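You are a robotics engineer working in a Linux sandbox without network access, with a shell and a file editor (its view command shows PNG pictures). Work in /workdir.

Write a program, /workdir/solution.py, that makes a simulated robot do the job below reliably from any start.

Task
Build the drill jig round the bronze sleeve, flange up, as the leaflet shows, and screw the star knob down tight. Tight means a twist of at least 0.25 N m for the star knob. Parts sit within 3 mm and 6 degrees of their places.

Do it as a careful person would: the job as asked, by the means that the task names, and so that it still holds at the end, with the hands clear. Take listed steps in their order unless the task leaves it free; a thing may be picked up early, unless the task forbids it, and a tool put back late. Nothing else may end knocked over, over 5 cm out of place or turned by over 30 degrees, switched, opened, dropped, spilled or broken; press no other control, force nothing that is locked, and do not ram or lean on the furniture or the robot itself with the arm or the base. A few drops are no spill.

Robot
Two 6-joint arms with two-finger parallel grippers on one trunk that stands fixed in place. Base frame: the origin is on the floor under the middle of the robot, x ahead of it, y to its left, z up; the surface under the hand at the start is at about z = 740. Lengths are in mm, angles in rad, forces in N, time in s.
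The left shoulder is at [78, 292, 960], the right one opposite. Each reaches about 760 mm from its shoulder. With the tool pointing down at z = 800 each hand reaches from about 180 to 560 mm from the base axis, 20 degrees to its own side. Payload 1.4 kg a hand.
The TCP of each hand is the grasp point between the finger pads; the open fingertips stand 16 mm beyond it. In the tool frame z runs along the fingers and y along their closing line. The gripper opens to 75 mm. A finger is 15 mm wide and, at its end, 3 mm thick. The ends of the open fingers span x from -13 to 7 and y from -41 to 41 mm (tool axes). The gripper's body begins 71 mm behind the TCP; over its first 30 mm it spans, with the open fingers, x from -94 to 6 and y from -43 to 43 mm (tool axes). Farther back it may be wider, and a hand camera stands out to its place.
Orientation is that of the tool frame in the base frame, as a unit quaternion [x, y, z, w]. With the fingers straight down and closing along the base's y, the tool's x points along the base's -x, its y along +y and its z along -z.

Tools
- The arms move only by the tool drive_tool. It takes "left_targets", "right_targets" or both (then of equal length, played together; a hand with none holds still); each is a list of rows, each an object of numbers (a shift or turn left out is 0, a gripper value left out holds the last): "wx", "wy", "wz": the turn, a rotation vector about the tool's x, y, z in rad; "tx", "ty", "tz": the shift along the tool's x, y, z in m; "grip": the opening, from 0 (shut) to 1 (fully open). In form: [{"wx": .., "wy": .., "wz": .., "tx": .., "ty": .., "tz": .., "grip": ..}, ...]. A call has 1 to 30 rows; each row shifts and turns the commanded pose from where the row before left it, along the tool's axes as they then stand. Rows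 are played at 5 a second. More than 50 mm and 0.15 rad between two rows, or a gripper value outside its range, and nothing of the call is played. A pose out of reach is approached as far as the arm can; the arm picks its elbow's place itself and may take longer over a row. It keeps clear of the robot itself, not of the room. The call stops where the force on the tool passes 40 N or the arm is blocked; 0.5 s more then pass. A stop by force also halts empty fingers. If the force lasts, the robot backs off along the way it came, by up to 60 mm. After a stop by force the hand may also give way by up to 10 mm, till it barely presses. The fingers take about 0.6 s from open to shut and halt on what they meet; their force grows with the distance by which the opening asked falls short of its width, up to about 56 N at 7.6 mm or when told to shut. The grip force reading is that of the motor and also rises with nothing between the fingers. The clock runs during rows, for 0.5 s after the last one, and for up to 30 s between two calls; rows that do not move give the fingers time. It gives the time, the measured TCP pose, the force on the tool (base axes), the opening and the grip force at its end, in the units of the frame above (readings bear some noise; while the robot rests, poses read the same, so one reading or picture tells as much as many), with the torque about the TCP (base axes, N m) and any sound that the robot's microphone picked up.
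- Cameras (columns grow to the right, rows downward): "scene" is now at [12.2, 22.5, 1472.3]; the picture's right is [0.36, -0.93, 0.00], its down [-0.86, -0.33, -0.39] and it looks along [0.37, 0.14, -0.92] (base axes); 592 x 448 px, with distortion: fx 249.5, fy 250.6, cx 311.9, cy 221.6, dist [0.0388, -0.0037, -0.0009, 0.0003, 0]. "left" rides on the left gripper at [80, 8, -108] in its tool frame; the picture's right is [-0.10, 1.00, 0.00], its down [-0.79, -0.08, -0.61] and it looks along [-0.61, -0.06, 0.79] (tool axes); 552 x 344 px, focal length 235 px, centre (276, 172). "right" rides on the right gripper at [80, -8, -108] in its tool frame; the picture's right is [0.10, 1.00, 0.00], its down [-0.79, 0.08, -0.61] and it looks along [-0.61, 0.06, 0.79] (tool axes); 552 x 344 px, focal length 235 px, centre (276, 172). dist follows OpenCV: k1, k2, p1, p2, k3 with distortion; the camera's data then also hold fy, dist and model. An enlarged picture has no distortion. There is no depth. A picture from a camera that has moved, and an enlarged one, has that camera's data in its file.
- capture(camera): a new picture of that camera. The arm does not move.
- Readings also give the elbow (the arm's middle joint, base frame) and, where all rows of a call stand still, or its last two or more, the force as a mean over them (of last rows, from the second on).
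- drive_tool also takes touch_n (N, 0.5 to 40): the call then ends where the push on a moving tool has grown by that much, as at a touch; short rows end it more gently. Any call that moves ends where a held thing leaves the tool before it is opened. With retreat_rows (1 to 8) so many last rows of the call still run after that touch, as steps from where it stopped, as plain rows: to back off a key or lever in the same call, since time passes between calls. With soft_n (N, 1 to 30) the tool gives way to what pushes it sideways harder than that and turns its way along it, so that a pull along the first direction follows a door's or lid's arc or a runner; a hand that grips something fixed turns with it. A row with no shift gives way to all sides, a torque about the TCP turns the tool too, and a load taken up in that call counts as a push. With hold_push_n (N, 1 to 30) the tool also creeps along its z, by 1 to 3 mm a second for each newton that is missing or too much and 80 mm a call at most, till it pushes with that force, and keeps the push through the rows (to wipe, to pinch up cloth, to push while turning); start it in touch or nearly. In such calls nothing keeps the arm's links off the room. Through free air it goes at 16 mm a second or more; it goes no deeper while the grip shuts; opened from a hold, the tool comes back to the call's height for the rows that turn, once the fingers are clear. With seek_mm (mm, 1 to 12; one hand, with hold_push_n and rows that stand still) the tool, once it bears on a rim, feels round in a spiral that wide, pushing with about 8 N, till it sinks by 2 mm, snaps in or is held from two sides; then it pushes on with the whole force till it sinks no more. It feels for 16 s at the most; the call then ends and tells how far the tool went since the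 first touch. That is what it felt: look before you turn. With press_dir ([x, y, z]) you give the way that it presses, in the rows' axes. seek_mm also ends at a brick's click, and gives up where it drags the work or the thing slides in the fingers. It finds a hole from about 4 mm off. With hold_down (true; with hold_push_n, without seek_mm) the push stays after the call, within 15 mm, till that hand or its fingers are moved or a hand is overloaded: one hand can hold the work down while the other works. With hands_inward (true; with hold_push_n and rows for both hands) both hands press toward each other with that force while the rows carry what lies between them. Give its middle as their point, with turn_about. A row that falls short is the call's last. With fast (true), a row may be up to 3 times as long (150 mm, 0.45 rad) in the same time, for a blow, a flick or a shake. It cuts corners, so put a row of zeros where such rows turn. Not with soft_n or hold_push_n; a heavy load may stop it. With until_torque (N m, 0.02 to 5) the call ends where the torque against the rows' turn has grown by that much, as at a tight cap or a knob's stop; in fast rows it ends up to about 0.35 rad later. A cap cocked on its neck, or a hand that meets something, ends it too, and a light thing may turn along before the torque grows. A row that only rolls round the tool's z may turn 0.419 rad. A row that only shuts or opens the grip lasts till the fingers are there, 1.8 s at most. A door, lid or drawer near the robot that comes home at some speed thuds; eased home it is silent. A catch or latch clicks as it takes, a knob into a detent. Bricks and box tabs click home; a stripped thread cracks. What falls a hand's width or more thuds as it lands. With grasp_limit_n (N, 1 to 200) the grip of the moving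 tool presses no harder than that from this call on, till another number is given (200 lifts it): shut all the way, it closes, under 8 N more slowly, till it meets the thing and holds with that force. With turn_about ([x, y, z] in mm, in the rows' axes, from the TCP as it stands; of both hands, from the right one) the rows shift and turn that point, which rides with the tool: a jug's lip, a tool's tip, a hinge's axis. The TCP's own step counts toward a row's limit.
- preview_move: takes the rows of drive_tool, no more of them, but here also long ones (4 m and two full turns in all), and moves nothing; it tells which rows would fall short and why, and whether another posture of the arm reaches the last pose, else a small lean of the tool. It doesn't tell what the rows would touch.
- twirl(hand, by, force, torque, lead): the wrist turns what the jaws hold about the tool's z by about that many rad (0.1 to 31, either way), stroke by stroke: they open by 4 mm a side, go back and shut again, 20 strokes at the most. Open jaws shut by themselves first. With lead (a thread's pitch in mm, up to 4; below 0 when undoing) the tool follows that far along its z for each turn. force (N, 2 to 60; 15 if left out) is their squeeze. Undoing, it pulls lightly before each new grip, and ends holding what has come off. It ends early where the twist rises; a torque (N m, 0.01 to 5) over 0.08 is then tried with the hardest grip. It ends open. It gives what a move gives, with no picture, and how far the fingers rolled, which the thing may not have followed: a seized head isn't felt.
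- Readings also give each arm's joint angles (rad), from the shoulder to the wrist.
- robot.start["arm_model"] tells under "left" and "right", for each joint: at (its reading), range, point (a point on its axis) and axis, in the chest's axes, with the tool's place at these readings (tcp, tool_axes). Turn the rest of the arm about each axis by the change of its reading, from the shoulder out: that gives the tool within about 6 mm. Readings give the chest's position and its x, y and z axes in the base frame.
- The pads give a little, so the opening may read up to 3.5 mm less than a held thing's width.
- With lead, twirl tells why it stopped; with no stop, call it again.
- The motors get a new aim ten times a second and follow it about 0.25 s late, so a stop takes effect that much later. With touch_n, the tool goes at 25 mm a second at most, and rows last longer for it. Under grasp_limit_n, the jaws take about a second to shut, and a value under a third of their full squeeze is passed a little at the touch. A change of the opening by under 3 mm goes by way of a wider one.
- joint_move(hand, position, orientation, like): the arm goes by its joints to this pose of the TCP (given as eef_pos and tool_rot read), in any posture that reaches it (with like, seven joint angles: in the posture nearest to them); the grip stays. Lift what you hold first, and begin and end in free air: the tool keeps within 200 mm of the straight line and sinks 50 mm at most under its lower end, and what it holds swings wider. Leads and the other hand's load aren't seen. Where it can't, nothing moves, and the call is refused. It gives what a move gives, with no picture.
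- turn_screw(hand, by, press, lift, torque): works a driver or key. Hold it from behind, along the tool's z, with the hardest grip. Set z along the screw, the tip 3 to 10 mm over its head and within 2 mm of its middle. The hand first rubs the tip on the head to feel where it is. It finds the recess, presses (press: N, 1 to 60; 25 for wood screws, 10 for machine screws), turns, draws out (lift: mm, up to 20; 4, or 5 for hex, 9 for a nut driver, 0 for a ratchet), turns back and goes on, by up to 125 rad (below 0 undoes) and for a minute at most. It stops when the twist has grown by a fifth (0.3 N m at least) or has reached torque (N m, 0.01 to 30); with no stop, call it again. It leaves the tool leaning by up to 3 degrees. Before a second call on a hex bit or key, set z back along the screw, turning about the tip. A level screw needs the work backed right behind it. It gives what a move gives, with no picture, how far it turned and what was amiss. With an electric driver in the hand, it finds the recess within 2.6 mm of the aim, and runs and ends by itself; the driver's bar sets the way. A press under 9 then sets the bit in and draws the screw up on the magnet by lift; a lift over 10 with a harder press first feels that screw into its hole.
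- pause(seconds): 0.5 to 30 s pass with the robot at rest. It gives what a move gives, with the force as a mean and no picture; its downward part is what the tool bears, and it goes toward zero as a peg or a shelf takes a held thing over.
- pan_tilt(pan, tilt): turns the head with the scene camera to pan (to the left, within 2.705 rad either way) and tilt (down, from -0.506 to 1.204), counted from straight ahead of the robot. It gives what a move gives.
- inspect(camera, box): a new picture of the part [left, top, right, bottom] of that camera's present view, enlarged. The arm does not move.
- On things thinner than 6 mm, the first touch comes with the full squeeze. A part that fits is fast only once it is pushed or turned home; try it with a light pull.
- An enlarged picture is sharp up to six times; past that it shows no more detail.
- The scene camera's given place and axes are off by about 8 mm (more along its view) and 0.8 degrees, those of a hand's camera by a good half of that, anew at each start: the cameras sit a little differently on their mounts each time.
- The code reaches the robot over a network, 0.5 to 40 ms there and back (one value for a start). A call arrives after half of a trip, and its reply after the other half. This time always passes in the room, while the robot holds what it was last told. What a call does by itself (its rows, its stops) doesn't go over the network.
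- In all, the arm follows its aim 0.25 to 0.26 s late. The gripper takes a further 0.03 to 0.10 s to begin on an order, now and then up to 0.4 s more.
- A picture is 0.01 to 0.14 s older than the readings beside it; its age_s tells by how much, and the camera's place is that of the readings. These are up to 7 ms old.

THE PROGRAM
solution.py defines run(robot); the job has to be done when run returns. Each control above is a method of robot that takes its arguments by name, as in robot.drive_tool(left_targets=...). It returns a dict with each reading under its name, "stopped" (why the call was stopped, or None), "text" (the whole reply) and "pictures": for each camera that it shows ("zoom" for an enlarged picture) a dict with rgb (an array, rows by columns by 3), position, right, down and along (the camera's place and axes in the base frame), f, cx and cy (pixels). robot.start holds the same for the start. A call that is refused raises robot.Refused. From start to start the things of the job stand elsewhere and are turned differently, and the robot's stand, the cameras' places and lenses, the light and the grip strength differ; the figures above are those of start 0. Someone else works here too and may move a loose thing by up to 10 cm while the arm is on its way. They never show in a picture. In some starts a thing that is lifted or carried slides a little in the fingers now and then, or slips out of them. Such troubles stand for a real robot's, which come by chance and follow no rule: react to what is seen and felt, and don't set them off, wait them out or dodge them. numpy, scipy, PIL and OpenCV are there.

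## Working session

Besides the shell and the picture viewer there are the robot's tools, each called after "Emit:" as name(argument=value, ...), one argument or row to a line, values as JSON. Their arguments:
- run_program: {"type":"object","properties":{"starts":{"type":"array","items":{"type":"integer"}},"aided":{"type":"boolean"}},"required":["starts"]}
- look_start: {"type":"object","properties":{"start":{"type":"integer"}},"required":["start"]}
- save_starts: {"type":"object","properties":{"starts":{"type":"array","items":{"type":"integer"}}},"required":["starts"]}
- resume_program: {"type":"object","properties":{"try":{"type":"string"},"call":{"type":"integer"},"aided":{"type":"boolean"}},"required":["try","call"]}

Start 0 reads:
clock: 0.0
left_eef_pos: [277.3, 186.7, 1010.5]
left_tool_rot: [0.001, 1.0, -0.004, 0.003]
left_contact_force: [-0.3, 0.5, 0.1]
left_torque: [-0.01, -0.01, 0.05]
left_gripper_width: 74.8
left_finger_force: 0.1
left_joint angles: [0.407, 0.045, 0.0, 1.656, 1.431, 1.566, 0.405]
left_elbow: [91.5, 286.1, 1225.0]
right_eef_pos: [279.9, -433.6, 963.3]
right_tool_rot: [0.002, 1.0, -0.001, -0.003]
right_contact_force: [-0.1, -0.1, 0.0]
right_torque: [0.01, -0.06, -0.03]
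right_gripper_width: 75.1
right_finger_force: 0.1
right_joint angles: [-0.464, 0.098, 0.0, 1.791, 1.258, 1.576, -0.463]
right_elbow: [102.4, -323.0, 1219.8]
chest position: [0.1, 0.1, 959.8]
chest axes: [[1.0, -0.0004, 0.0], [0.0004, 1.0, 0.0], [0.0, 0.0, 1.0]]
head pan, tilt: [0.368, 1.168]
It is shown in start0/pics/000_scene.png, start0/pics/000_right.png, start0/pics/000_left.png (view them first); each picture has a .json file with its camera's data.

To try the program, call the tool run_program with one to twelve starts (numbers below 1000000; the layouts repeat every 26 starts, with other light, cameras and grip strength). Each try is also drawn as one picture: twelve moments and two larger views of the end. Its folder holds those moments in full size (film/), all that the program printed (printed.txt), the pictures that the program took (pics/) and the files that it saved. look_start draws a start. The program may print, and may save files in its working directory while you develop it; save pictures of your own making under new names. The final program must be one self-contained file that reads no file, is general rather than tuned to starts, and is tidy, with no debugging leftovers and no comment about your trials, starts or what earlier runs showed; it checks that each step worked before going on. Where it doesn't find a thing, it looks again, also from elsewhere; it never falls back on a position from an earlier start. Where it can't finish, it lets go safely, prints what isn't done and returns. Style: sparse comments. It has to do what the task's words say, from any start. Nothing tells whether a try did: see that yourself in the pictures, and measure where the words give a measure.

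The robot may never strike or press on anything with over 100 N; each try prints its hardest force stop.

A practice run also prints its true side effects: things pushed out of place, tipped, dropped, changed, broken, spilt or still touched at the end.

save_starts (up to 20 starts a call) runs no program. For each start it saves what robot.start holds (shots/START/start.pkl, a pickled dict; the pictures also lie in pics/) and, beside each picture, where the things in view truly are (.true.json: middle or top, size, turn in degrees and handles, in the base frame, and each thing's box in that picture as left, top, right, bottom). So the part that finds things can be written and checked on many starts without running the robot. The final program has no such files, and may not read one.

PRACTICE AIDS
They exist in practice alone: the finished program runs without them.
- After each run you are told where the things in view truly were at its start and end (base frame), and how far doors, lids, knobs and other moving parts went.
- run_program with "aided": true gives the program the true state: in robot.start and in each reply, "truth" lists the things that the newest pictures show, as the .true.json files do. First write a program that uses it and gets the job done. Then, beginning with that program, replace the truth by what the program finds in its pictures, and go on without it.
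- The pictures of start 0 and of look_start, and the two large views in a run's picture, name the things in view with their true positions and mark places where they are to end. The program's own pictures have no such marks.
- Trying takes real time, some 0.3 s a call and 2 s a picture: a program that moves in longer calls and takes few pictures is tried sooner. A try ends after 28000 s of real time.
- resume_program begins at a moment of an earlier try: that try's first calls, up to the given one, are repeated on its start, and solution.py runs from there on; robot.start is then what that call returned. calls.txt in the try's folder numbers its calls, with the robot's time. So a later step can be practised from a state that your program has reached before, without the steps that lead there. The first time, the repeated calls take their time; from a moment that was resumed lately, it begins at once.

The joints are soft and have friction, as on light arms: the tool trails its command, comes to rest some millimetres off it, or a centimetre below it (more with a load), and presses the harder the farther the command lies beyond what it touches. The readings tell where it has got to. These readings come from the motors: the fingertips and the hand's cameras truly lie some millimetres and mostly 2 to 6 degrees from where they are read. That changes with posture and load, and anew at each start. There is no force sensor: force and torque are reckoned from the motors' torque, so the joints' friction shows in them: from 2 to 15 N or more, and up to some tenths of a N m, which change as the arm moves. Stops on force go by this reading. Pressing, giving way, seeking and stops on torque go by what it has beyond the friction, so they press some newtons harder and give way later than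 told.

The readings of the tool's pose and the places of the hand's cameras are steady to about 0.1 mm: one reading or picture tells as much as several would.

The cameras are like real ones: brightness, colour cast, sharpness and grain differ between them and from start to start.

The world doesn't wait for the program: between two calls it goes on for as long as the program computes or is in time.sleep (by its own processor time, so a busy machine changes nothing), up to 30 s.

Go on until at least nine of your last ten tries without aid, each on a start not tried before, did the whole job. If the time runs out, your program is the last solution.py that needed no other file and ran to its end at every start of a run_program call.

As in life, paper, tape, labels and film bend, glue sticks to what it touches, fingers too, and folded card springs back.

```bash
cd /workdir; ls -laR . | head -50; for f in start0/pics/*.json; do echo $f; cat $f; echo; done; nproc; free -g; python3 -V
```

```text
.:
total 16
drwxr-xr-x  4 agent agent 4096 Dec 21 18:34 .
drwxr-xr-x 22 root  root  4096 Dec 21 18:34 ..
drwxr-xr-x  2 agent agent 4096 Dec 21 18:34 pics
drwxr-xr-x  3 agent agent 4096 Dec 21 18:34 start0

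./pics:
total 8
drwxr-xr-x 2 agent agent 4096 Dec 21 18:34 .
drwxr-xr-x 4 agent agent 4096 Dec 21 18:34 ..

./start0:
total 12
drwxr-xr-x 3 agent agent 4096 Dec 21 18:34 .
drwxr-xr-x 4 agent agent 4096 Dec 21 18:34 ..
drwxr-xr-x 2 agent agent 4096 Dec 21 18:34 pics

./start0/pics:
total 816
drwxr-xr-x 2 agent agent   4096 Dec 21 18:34 .
drwxr-xr-x 3 agent agent   4096 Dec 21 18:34 ..
-rw-r--r-- 1 agent agent    196 Jan  1  1970 000_left.json
-rw-r--r-- 1 agent agent 237967 Jan  1  1970 000_left.png
-rw-r--r-- 1 agent agent    198 Jan  1  1970 000_right.json
-rw-r--r-- 1 agent agent 218237 Jan  1  1970 000_right.png
-rw-r--r-- 1 agent agent    272 Jan  1  1970 000_scene.json
-rw-r--r-- 1 agent agent 350557 Jan  1  1970 000_scene.png
start0/pics/000_left.json
{"position": [198.0, 194.6, 1118.5], "right": [0.0998, 0.995, -0.0073], "down": [0.7835, -0.0741, 0.617], "along": [0.6133, -0.0673, -0.7869], "f": 234.7, "cx": 276.0, "cy": 172.0, "age_s": 0.103}
start0/pics/000_right.json
{"position": [200.4, -440.5, 1072.0], "right": [-0.0944, 0.9956, -0.0013], "down": [0.7914, 0.0759, 0.6065], "along": [0.6039, 0.0562, -0.7951], "f": 234.7, "cx": 276.0, "cy": 172.0, "age_s": 0.106}
start0/pics/000_scene.json
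{"position": [12.2, 22.5, 1472.3], "right": [0.3603, -0.9328, 0.0], "down": [-0.8583, -0.3315, -0.3917], "along": [0.3654, 0.1411, -0.9201], "f": 249.5, "cx": 311.9, "cy": 221.6, "fy": 250.6, "dist": [0.0388, -0.0037, -0.0009, 0.0003, 0], "model": "radial", "age_s": 0.12}
2
               total        used        free      shared  buff/cache   available
Mem:               3           0           3           0           0           3
Swap:              0           0           0
Python 3.13.15
```

View /workdir/start0/pics/000_scene.png

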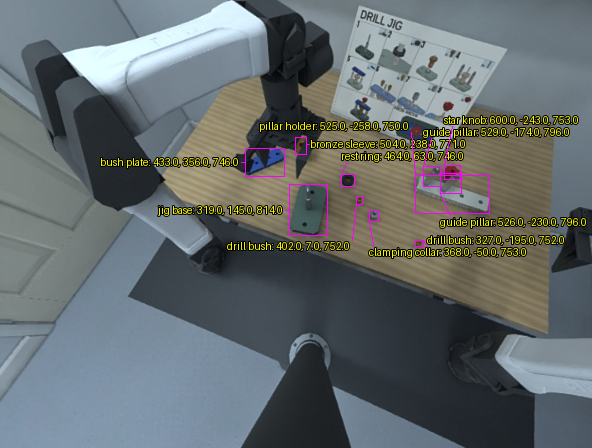

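View /workdir/start0/pics/000_right.png

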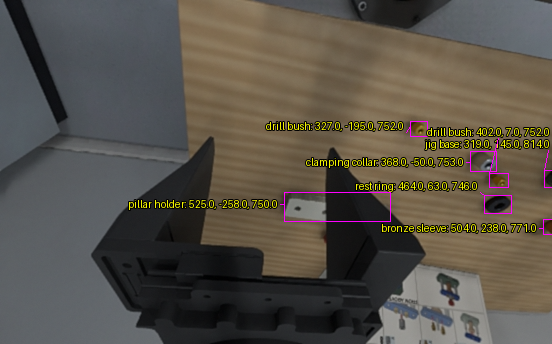

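View /workdir/start0/pics/000_left.png

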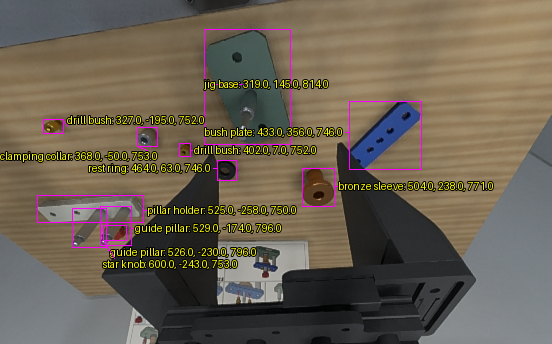

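```bash
cd /workdir; cat > solution.py <<'E'
import numpy as np
from PIL import Image
def run(robot):
    s=robot.start
    for k,v in s.items():
        if k!='pictures': print(k,':',v)
    for k,v in s['pictures'].items():
        print(k,{a:b for a,b in v.items() if a!='rgb'})
    r=robot.pan_tilt(pan=0.0,tilt=0.85)
    print(r.keys()); print(r['text'])
    r=robot.capture(camera='scene')
    print(r['text'])
    r=robot.inspect(camera='scene',box=[200,100,420,290])
    print(r['text'])
    print({a:b for a,b in r['pictures']['zoom'].items() if a!='rgb'}, r['pictures']['zoom']['rgb'].shape)
E
```

```text
(no output)
```

Emit:
run_program(
  starts=[0],
  aided=true,
)

```text
start 0: the program ran to its end; ended at 1 s after 3 calls; force stops 0; side effects: none; picture: runs/001_start0/film.png
truly, at the start (base frame, mm): jig base middle [319.0, 145.0, 814.0], turned -171.0 degrees; rest ring middle [464.0, 63.0, 746.0], turned 159.0 degrees; bronze sleeve middle [504.0, 238.0, 771.0], turned -69.0 degrees; guide pillar middle [529.0, -174.0, 796.0], turned -92.0 degrees; drill bush middle [327.0, -195.0, 752.0], turned -138.0 degrees; guide pillar middle [526.0, -230.0, 796.0], turned -92.0 degrees; drill bush middle [402.0, 7.0, 752.0], turned 160.0 degrees; bush plate middle [433.0, 356.0, 746.0], turned -41.0 degrees; clamping collar middle [368.0, -50.0, 753.0], turned -83.0 degrees; star knob middle [600.0, -243.0, 753.0], turned 175.0 degrees; pillar holder middle [525.0, -258.0, 750.0], turned -92.0 degrees
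truly, at the end (base frame, mm): jig base middle [319.0, 145.0, 814.0], turned -171.0 degrees; rest ring middle [464.0, 63.0, 746.0], turned 159.0 degrees; bronze sleeve middle [504.0, 238.0, 771.0], turned -69.0 degrees; guide pillar middle [529.0, -174.0, 796.0], turned -92.0 degrees; drill bush middle [327.0, -195.0, 752.0], turned -138.0 degrees; guide pillar middle [526.0, -230.0, 796.0], turned -92.0 degrees; drill bush middle [402.0, 7.0, 752.0], turned 160.0 degrees; bush plate middle [433.0, 356.0, 746.0], turned -41.0 degrees; clamping collar middle [368.0, -50.0, 753.0], turned -83.0 degrees; star knob middle [600.0, -243.0, 753.0], turned 175.0 degrees; pillar holder middle [525.0, -258.0, 750.0], turned -92.0 degrees
.0052], [-0.0069, -0.0021, -1.0]], 'slides': [False, False, False, False, False, False, False], 'tcp': [280.2, -433.3, 3.4], 'tool_axes': [[-1.0, 0.003, 0.0069], [0.003, 1.0, -0.0021], [-0.0069, -0.0021, -1.0]]}}
scene {'position': array([  12.2,   22.5, 1472.3]), 'right': array([ 0.3603, -0.9328,  0.    ]), 'down': array([-0.8583, -0.3315, -0.3917]), 'along': array([ 0.3654,  0.1411, -0.9201]), 'f': 249.5, 'cx': 311.9, 'cy': 221.6, 'fy': 250.6, 'dist': array([ 0.0388, -0.0037, -0.0009,  0.0003,  0.    ]), 'model': 'radial', 'age_s': 0.12}
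right {'position': array([ 200.4, -440.5, 1072. ]), 'right': array([-0.0944,  0.9956, -0.0013]), 'down': array([0.7914, 0.0759, 0.6065]), 'along': array([ 0.6039,  0.0562, -0.7951]), 'f': 234.7, 'cx': 276.0, 'cy': 172.0, 'age_s': 0.106}
left {'position': array([ 198. ,  194.6, 1118.5]), 'right': array([ 0.0998,  0.995 , -0.0073]), 'down': array([ 0.7835, -0.0741,  0.617 ]), 'along': array([ 0.6133, -0.0673, -0.7869]), 'f': 234.7, 'cx': 276.0, 'cy': 172.0, 'age_s': 0.103}
dict_keys(['stopped', 'text', 'clock', 'left_eef_pos', 'left_tool_rot', 'left_contact_force', 'left_torque', 'left_gripper_width', 'left_finger_force', 'left_joint angles', 'left_elbow', 'right_eef_pos', 'right_tool_rot', 'right_contact_force', 'right_torque', 'right_gripper_width', 'right_finger_force', 'right_joint angles', 'right_elbow', 'chest position', 'chest axes', 'head pan, tilt', 'truth', 'pictures'])
clock: 1.3
left_eef_pos: [277.3, 186.9, 1010.5]
left_tool_rot: [0.001, 1.0, -0.004, 0.003]
left_contact_force: [-0.2, 0.8, 0.1]
left_torque: [0.0, 0.01, 0.0]
left_gripper_width: 74.8
left_finger_force: 0.1
left_joint angles: [0.405, 0.045, 0.0, 1.656, 1.431, 1.566, 0.405]
left_elbow: [90.6, 288.7, 1224.8]
right_eef_pos: [280.1, -433.5, 963.3]
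right_tool_rot: [0.002, 1.0, -0.001, -0.003]
right_contact_force: [-0.2, -0.2, 0.0]
right_torque: [0.03, -0.01, 0.02]
right_gripper_width: 75.1
right_finger_force: 0.0
right_joint angles: [-0.464, 0.098, 0.0, 1.791, 1.258, 1.576, -0.463]
right_elbow: [99.2, -320.7, 1222.7]
chest position: [0.1, 0.1, 959.8]
chest axes: [[1.0, 0.0, 0.0], [0.0, 1.0, 0.0], [0.0, 0.0, 1.0]]
head pan, tilt: [0.0, 0.85]
taken
2.40 times; it has an f, cx and cy of its own
{'position': array([  39.1,   -0. , 1496. ]), 'right': array([-3.e-04, -1.e+00,  0.e+00]), 'down': array([-7.512e-01,  2.000e-04, -6.601e-01]), 'along': array([ 6.601e-01, -2.000e-04, -7.512e-01]), 'f': 598.5, 'cx': 300.5, 'cy': 287.4, 'age_s': 0.124} (450, 592, 3)
```

Emit:
save_starts(
  starts=[0,1,2,3,4,5,6,7,8,9,10,11,12],
)

```text
shots/0: start.pkl, pics/000_scene.true.json, pics/000_right.true.json, pics/000_left.true.json
shots/1: start.pkl, pics/000_scene.true.json, pics/000_right.true.json, pics/000_left.true.json
shots/2: start.pkl, pics/000_scene.true.json, pics/000_right.true.json, pics/000_left.true.json
shots/3: start.pkl, pics/000_scene.true.json, pics/000_right.true.json, pics/000_left.true.json
shots/4: start.pkl, pics/000_scene.true.json, pics/000_right.true.json, pics/000_left.true.json
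shots/5: start.pkl, pics/000_scene.true.json, pics/000_right.true.json, pics/000_left.true.json
shots/6: start.pkl, pics/000_scene.true.json, pics/000_right.true.json, pics/000_left.true.json
shots/7: start.pkl, pics/000_scene.true.json, pics/000_right.true.json, pics/000_left.true.json
shots/8: start.pkl, pics/000_scene.true.json, pics/000_right.true.json, pics/000_left.true.json
shots/9: start.pkl, pics/000_scene.true.json, pics/000_right.true.json, pics/000_left.true.json
shots/10: start.pkl, pics/000_scene.true.json, pics/000_right.true.json, pics/000_left.true.json
shots/11: start.pkl, pics/000_scene.true.json, pics/000_right.true.json, pics/000_left.true.json
shots/12: start.pkl, pics/000_scene.true.json, pics/000_right.true.json, pics/000_left.true.json
```

```bash
cd /workdir; ls -R runs/001_start0 | head -40; cat runs/001_start0/printed.txt | cut -c1-3500 | head -30; cat shots/0/pics/000_scene.true.json
```

```text
runs/001_start0:
calls.txt
film
film.png
pics
printed.txt
solution.py

runs/001_start0/film:
00_0s.png
01_0s.png
02_0s.png
03_1s.png
04_1s.png
05_1s.png
06_1s.png
07_1s.png
08_1s.png
09_1s.png
10_1s.png
11_1s.png

runs/001_start0/pics:
000_left.json
000_left.png
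000_right.json
000_right.png
000_scene.json
000_scene.png
002_scene.json
002_scene.png
003_zoom.json
003_zoom.png
stopped : None
text : clock: 0.0
left_eef_pos: [277.3, 186.7, 1010.5]
left_tool_rot: [0.001, 1.0, -0.004, 0.003]
left_contact_force: [-0.3, 0.5, 0.1]
left_torque: [-0.01, -0.01, 0.05]
left_gripper_width: 74.8
left_finger_force: 0.1
left_joint angles: [0.407, 0.045, 0.0, 1.656, 1.431, 1.566, 0.405]
left_elbow: [91.5, 286.1, 1225.0]
right_eef_pos: [279.9, -433.6, 963.3]
right_tool_rot: [0.002, 1.0, -0.001, -0.003]
right_contact_force: [-0.1, -0.1, 0.0]
right_torque: [0.01, -0.06, -0.03]
right_gripper_width: 75.1
right_finger_force: 0.1
right_joint angles: [-0.464, 0.098, 0.0, 1.791, 1.258, 1.576, -0.463]
right_elbow: [102.4, -323.0, 1219.8]
chest position: [0.1, 0.1, 959.8]
chest axes: [[1.0, -0.0004, 0.0], [0.0004, 1.0, 0.0], [0.0, 0.0, 1.0]]
head pan, tilt: [0.368, 1.168]
clock : 0.0
left_eef_pos : [277.3, 186.7, 1010.5]
left_tool_rot : [0.001, 1.0, -0.004, 0.003]
left_contact_force : [-0.3, 0.5, 0.1]
left_torque : [-0.01, -0.01, 0.05]
left_gripper_width : 74.8
left_finger_force : 0.1
left_joint angles : [0.407, 0.045, 0.0, 1.656, 1.431, 1.566, 0.405]
left_elbow : [91.5, 286.1, 1225.0]
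{"time_s": 0.0, "things": [{"name": "jig base", "centre": [319.0, 145.0, 814.0], "size": [160.0, 90.0, 148.0], "yaw": -171.0, "tilt": 0, "foot_top_z": [740.0, 888.0], "box": [289, 184, 327, 235]}, {"name": "rest ring", "centre": [464.0, 63.0, 746.0], "size": [42.0, 42.0, 12.0], "yaw": 159.0, "tilt": 0, "foot_top_z": [740.0, 752.0], "box": [341, 174, 354, 186]}, {"name": "bronze sleeve", "centre": [504.0, 238.0, 771.0], "size": [58.0, 58.0, 62.0], "yaw": -69.0, "tilt": 0, "foot_top_z": [740.0, 802.0], "box": [295, 137, 306, 154]}, {"name": "guide pillar", "centre": [529.0, -174.0, 796.0], "size": [21.0, 21.0, 101.0], "yaw": -92.0, "tilt": 0, "foot_top_z": [746.0, 847.0], "box": [423, 166, 440, 186]}, {"name": "drill bush", "centre": [327.0, -195.0, 752.0], "size": [17.0, 17.0, 24.0], "yaw": -138.0, "tilt": 0, "foot_top_z": [740.0, 764.0], "box": [415, 240, 423, 246]}, {"name": "guide pillar", "centre": [526.0, -230.0, 796.0], "size": [21.0, 21.0, 101.0], "yaw": -92.0, "tilt": 0, "foot_top_z": [746.0, 847.0], "box": [440, 173, 461, 193]}, {"name": "drill bush", "centre": [402.0, 7.0, 752.0], "size": [17.0, 17.0, 24.0], "yaw": 160.0, "tilt": 0, "foot_top_z": [740.0, 764.0], "box": [356, 196, 362, 204]}, {"name": "bush plate", "centre": [433.0, 356.0, 746.0], "size": [144.0, 50.0, 12.0], "yaw": -41.0, "tilt": 0, "foot_top_z": [740.0, 752.0], "box": [245, 148, 284, 176]}, {"name": "clamping collar", "centre": [368.0, -50.0, 753.0], "size": [24.0, 24.0, 26.0], "yaw": -83.0, "tilt": 0, "foot_top_z": [740.0, 766.0], "box": [369, 210, 378, 221]}, {"name": "star knob", "centre": [600.0, -243.0, 753.0], "size": [46.0, 41.0, 26.0], "yaw": 175.0, "tilt": 0, "foot_top_z": [740.0, 766.0], "box": [444, 165, 460, 179]}, {"name": "pillar holder", "centre": [525.0, -258.0, 750.0], "size":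 [212.0, 50.0, 20.0], "yaw": -92.0, "tilt": 0, "foot_top_z": [740.0, 760.0], "box": [415, 175, 489, 213]}]}
```

View /workdir/runs/001_start0/film.png

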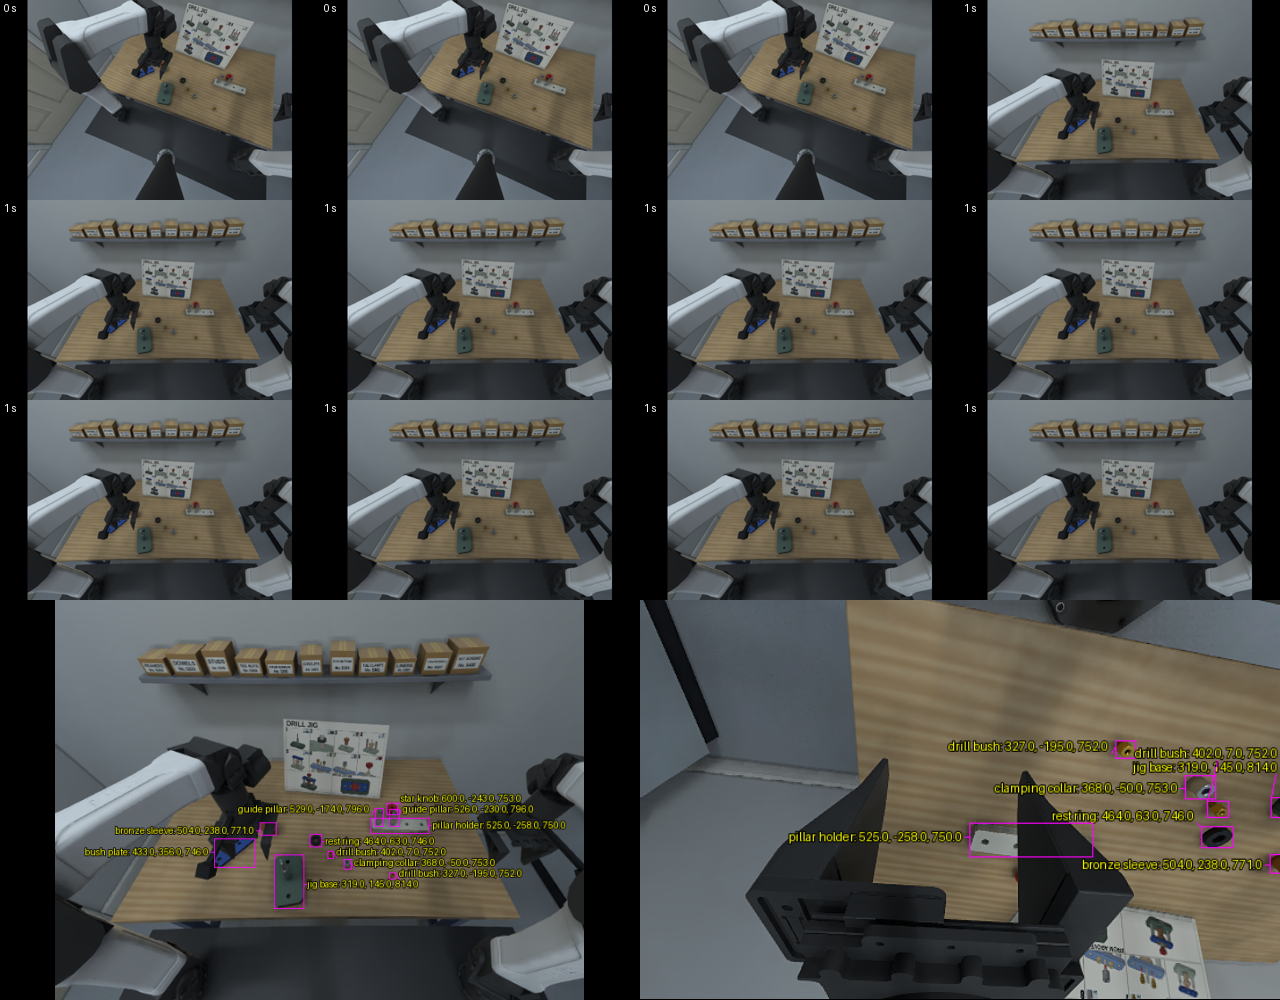

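```bash
cd /workdir; cat > solution.py <<'E'
import numpy as np
from PIL import Image
def run(robot):
    print(robot.start['arm_model'])
    r=robot.pan_tilt(pan=0.0,tilt=0.85)
    r=robot.inspect(camera='scene',box=[250,128,380,226])
    r=robot.inspect(camera='scene',box=[250,128,320,190])
    r=robot.inspect(camera='scene',box=[310,128,380,190])
    r=robot.inspect(camera='scene',box=[250,170,320,226])
    r=robot.inspect(camera='scene',box=[310,170,380,226])
    r=robot.inspect(camera='scene',box=[220,250,330,350])
    r=robot.inspect(camera='scene',box=[330,210,440,290])
    r=robot.inspect(camera='left',box=[190,20,310,150])
    r=robot.inspect(camera='left',box=[290,90,430,220])
    r=robot.inspect(camera='left',box=[30,100,240,260])
E
grep -n arm_model runs/001_start0/printed.txt | cut -c1-200; python3 -c "
import cv2,scipy,numpy;print(cv2.__version__,scipy.__version__,numpy.__version__)"; pip list 2>/dev/null
```

```text
43:arm_model : {'left': {'at': [0.40631, 0.04573, 0.0, 1.65667, 1.43134, 1.56591, 0.40439], 'range': [[-2.58309, 3.01942], [-1.53589, 2.05949], [0.0, 0.0], [0.03491, 3.05433], [-1.53589, 1.53589], [0.
4.12.0 1.16.1 2.3.5
```

Emit:
run_program(
  starts=[0],
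  aided=true,
)

```text
start 0: the program ran to its end; ended at 2 s after 11 calls; force stops 0; side effects: none; picture: runs/003_start0/film.png
truly, at the start (base frame, mm): jig base middle [319.0, 145.0, 814.0], turned -171.0 degrees; rest ring middle [464.0, 63.0, 746.0], turned 159.0 degrees; bronze sleeve middle [504.0, 238.0, 771.0], turned -69.0 degrees; guide pillar middle [529.0, -174.0, 796.0], turned -92.0 degrees; drill bush middle [327.0, -195.0, 752.0], turned -138.0 degrees; guide pillar middle [526.0, -230.0, 796.0], turned -92.0 degrees; drill bush middle [402.0, 7.0, 752.0], turned 160.0 degrees; bush plate middle [433.0, 356.0, 746.0], turned -41.0 degrees; clamping collar middle [368.0, -50.0, 753.0], turned -83.0 degrees; star knob middle [600.0, -243.0, 753.0], turned 175.0 degrees; pillar holder middle [525.0, -258.0, 750.0], turned -92.0 degrees
truly, at the end (base frame, mm): jig base middle [319.0, 145.0, 814.0], turned -171.0 degrees; rest ring middle [464.0, 63.0, 746.0], turned 159.0 degrees; bronze sleeve middle [504.0, 238.0, 771.0], turned -69.0 degrees; guide pillar middle [529.0, -174.0, 796.0], turned -92.0 degrees; drill bush middle [327.0, -195.0, 752.0], turned -138.0 degrees; guide pillar middle [526.0, -230.0, 796.0], turned -92.0 degrees; drill bush middle [402.0, 7.0, 752.0], turned 160.0 degrees; bush plate middle [433.0, 356.0, 746.0], turned -41.0 degrees; clamping collar middle [368.0, -50.0, 753.0], turned -83.0 degrees; star knob middle [600.0, -243.0, 753.0], turned 175.0 degrees; pillar holder middle [525.0, -258.0, 750.0], turned -92.0 degrees
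{'left': {'at': [0.40631, 0.04573, 0.0, 1.65667, 1.43134, 1.56591, 0.40439], 'range': [[-2.58309, 3.01942], [-1.53589, 2.05949], [0.0, 0.0], [0.03491, 3.05433], [-1.53589, 1.53589], [0.03491, 3.10669], [-2.05949, 2.05949]], 'point': [[60.0, 300.0, -40.9], [78.4, 292.1, 0.0], [78.4, 292.1, 0.0], [89.5, 287.3, 263.7], [319.8, 188.2, 291.0], [356.6, 172.4, 217.4], [320.5, 187.7, 181.8]], 'axis': [[0.0, 0.0, -1.0], [0.3952, 0.9186, 0.0], [0.0, 0.0, 0.0], [0.3952, 0.9186, 0.0], [0.3952, 0.9186, 0.0], [0.9186, -0.3952, 0.0079], [-0.0053, 0.0076, 1.0]], 'slides': [False, False, False, False, False, False, False], 'tcp': [277.2, 186.8, 50.5], 'tool_axes': [[-1.0, 0.0019, -0.0053], [0.002, 1.0, -0.0076], [0.0053, -0.0076, -1.0]]}, 'right': {'at': [-0.46496, 0.09774, 0.0, 1.79001, 1.25908, 1.57568, -0.46181], 'range': [[-2.58309, 3.01942], [-1.53589, 2.05949], [0.0, 0.0], [0.03491, 3.05433], [-1.53589, 1.53589], [0.03491, 3.10669], [-2.05949, 2.05949]], 'point': [[60.0, -300.0, -40.9], [77.9, -308.9, 0.0], [77.9, -308.9, 0.0], [100.9, -320.5, 262.7], [325.7, -433.2, 243.4], [360.7, -450.8, 169.2], [325.1, -433.2, 134.1]], 'axis': [[0.0, 0.0, 1.0], [0.4483, 0.8939, 0.0], [0.0, 0.0, 0.0], [0.4483, 0.8939, 0.0], [0.4483, 0.8939, 0.0], [-0.8939, 0.4483, 0.0052], [-0.0069, -0.0021, -1.0]], 'slides': [False, False, False, False, False, False, False], 'tcp': [280.2, -433.3, 3.4], 'tool_axes': [[-1.0, 0.003, 0.0069], [0.003, 1.0, -0.0021], [-0.0069, -0.0021, -1.0]]}}
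```

```bash
cd /workdir; ls runs/003_start0/pics; python3 -c "
from PIL import Image
import glob
fs=sorted(glob.glob('runs/003_start0/pics/*zoom.png'))
ims=[Image.open(f) for f in fs]
print([i.size for i in ims])
W=Image.new('RGB',(1200,1100))
W.paste(ims[1],(0,0));W.paste(ims[2],(600,0));W.paste(ims[3],(0,550));W.paste(ims[4],(600,550));W.save('pics/a.png')
W=Image.new('RGB',(1800,1150))
for k,i in enumerate(ims[5:]): W.paste(i,((k%3)*600,(k//3)*560))
W.save('pics/b.png')
"
```

```text
000_left.json
000_left.png
000_right.json
000_right.png
000_scene.json
000_scene.png
002_zoom.json
002_zoom.png
003_zoom.json
003_zoom.png
004_zoom.json
004_zoom.png
005_zoom.json
005_zoom.png
006_zoom.json
006_zoom.png
007_zoom.json
007_zoom.png
008_zoom.json
008_zoom.png
009_zoom.json
009_zoom.png
010_zoom.json
010_zoom.png
011_zoom.json
011_zoom.png
[(592, 450), (592, 450), (592, 450), (592, 450), (592, 450), (592, 450), (592, 450), (552, 344), (552, 344), (552, 344)]
```

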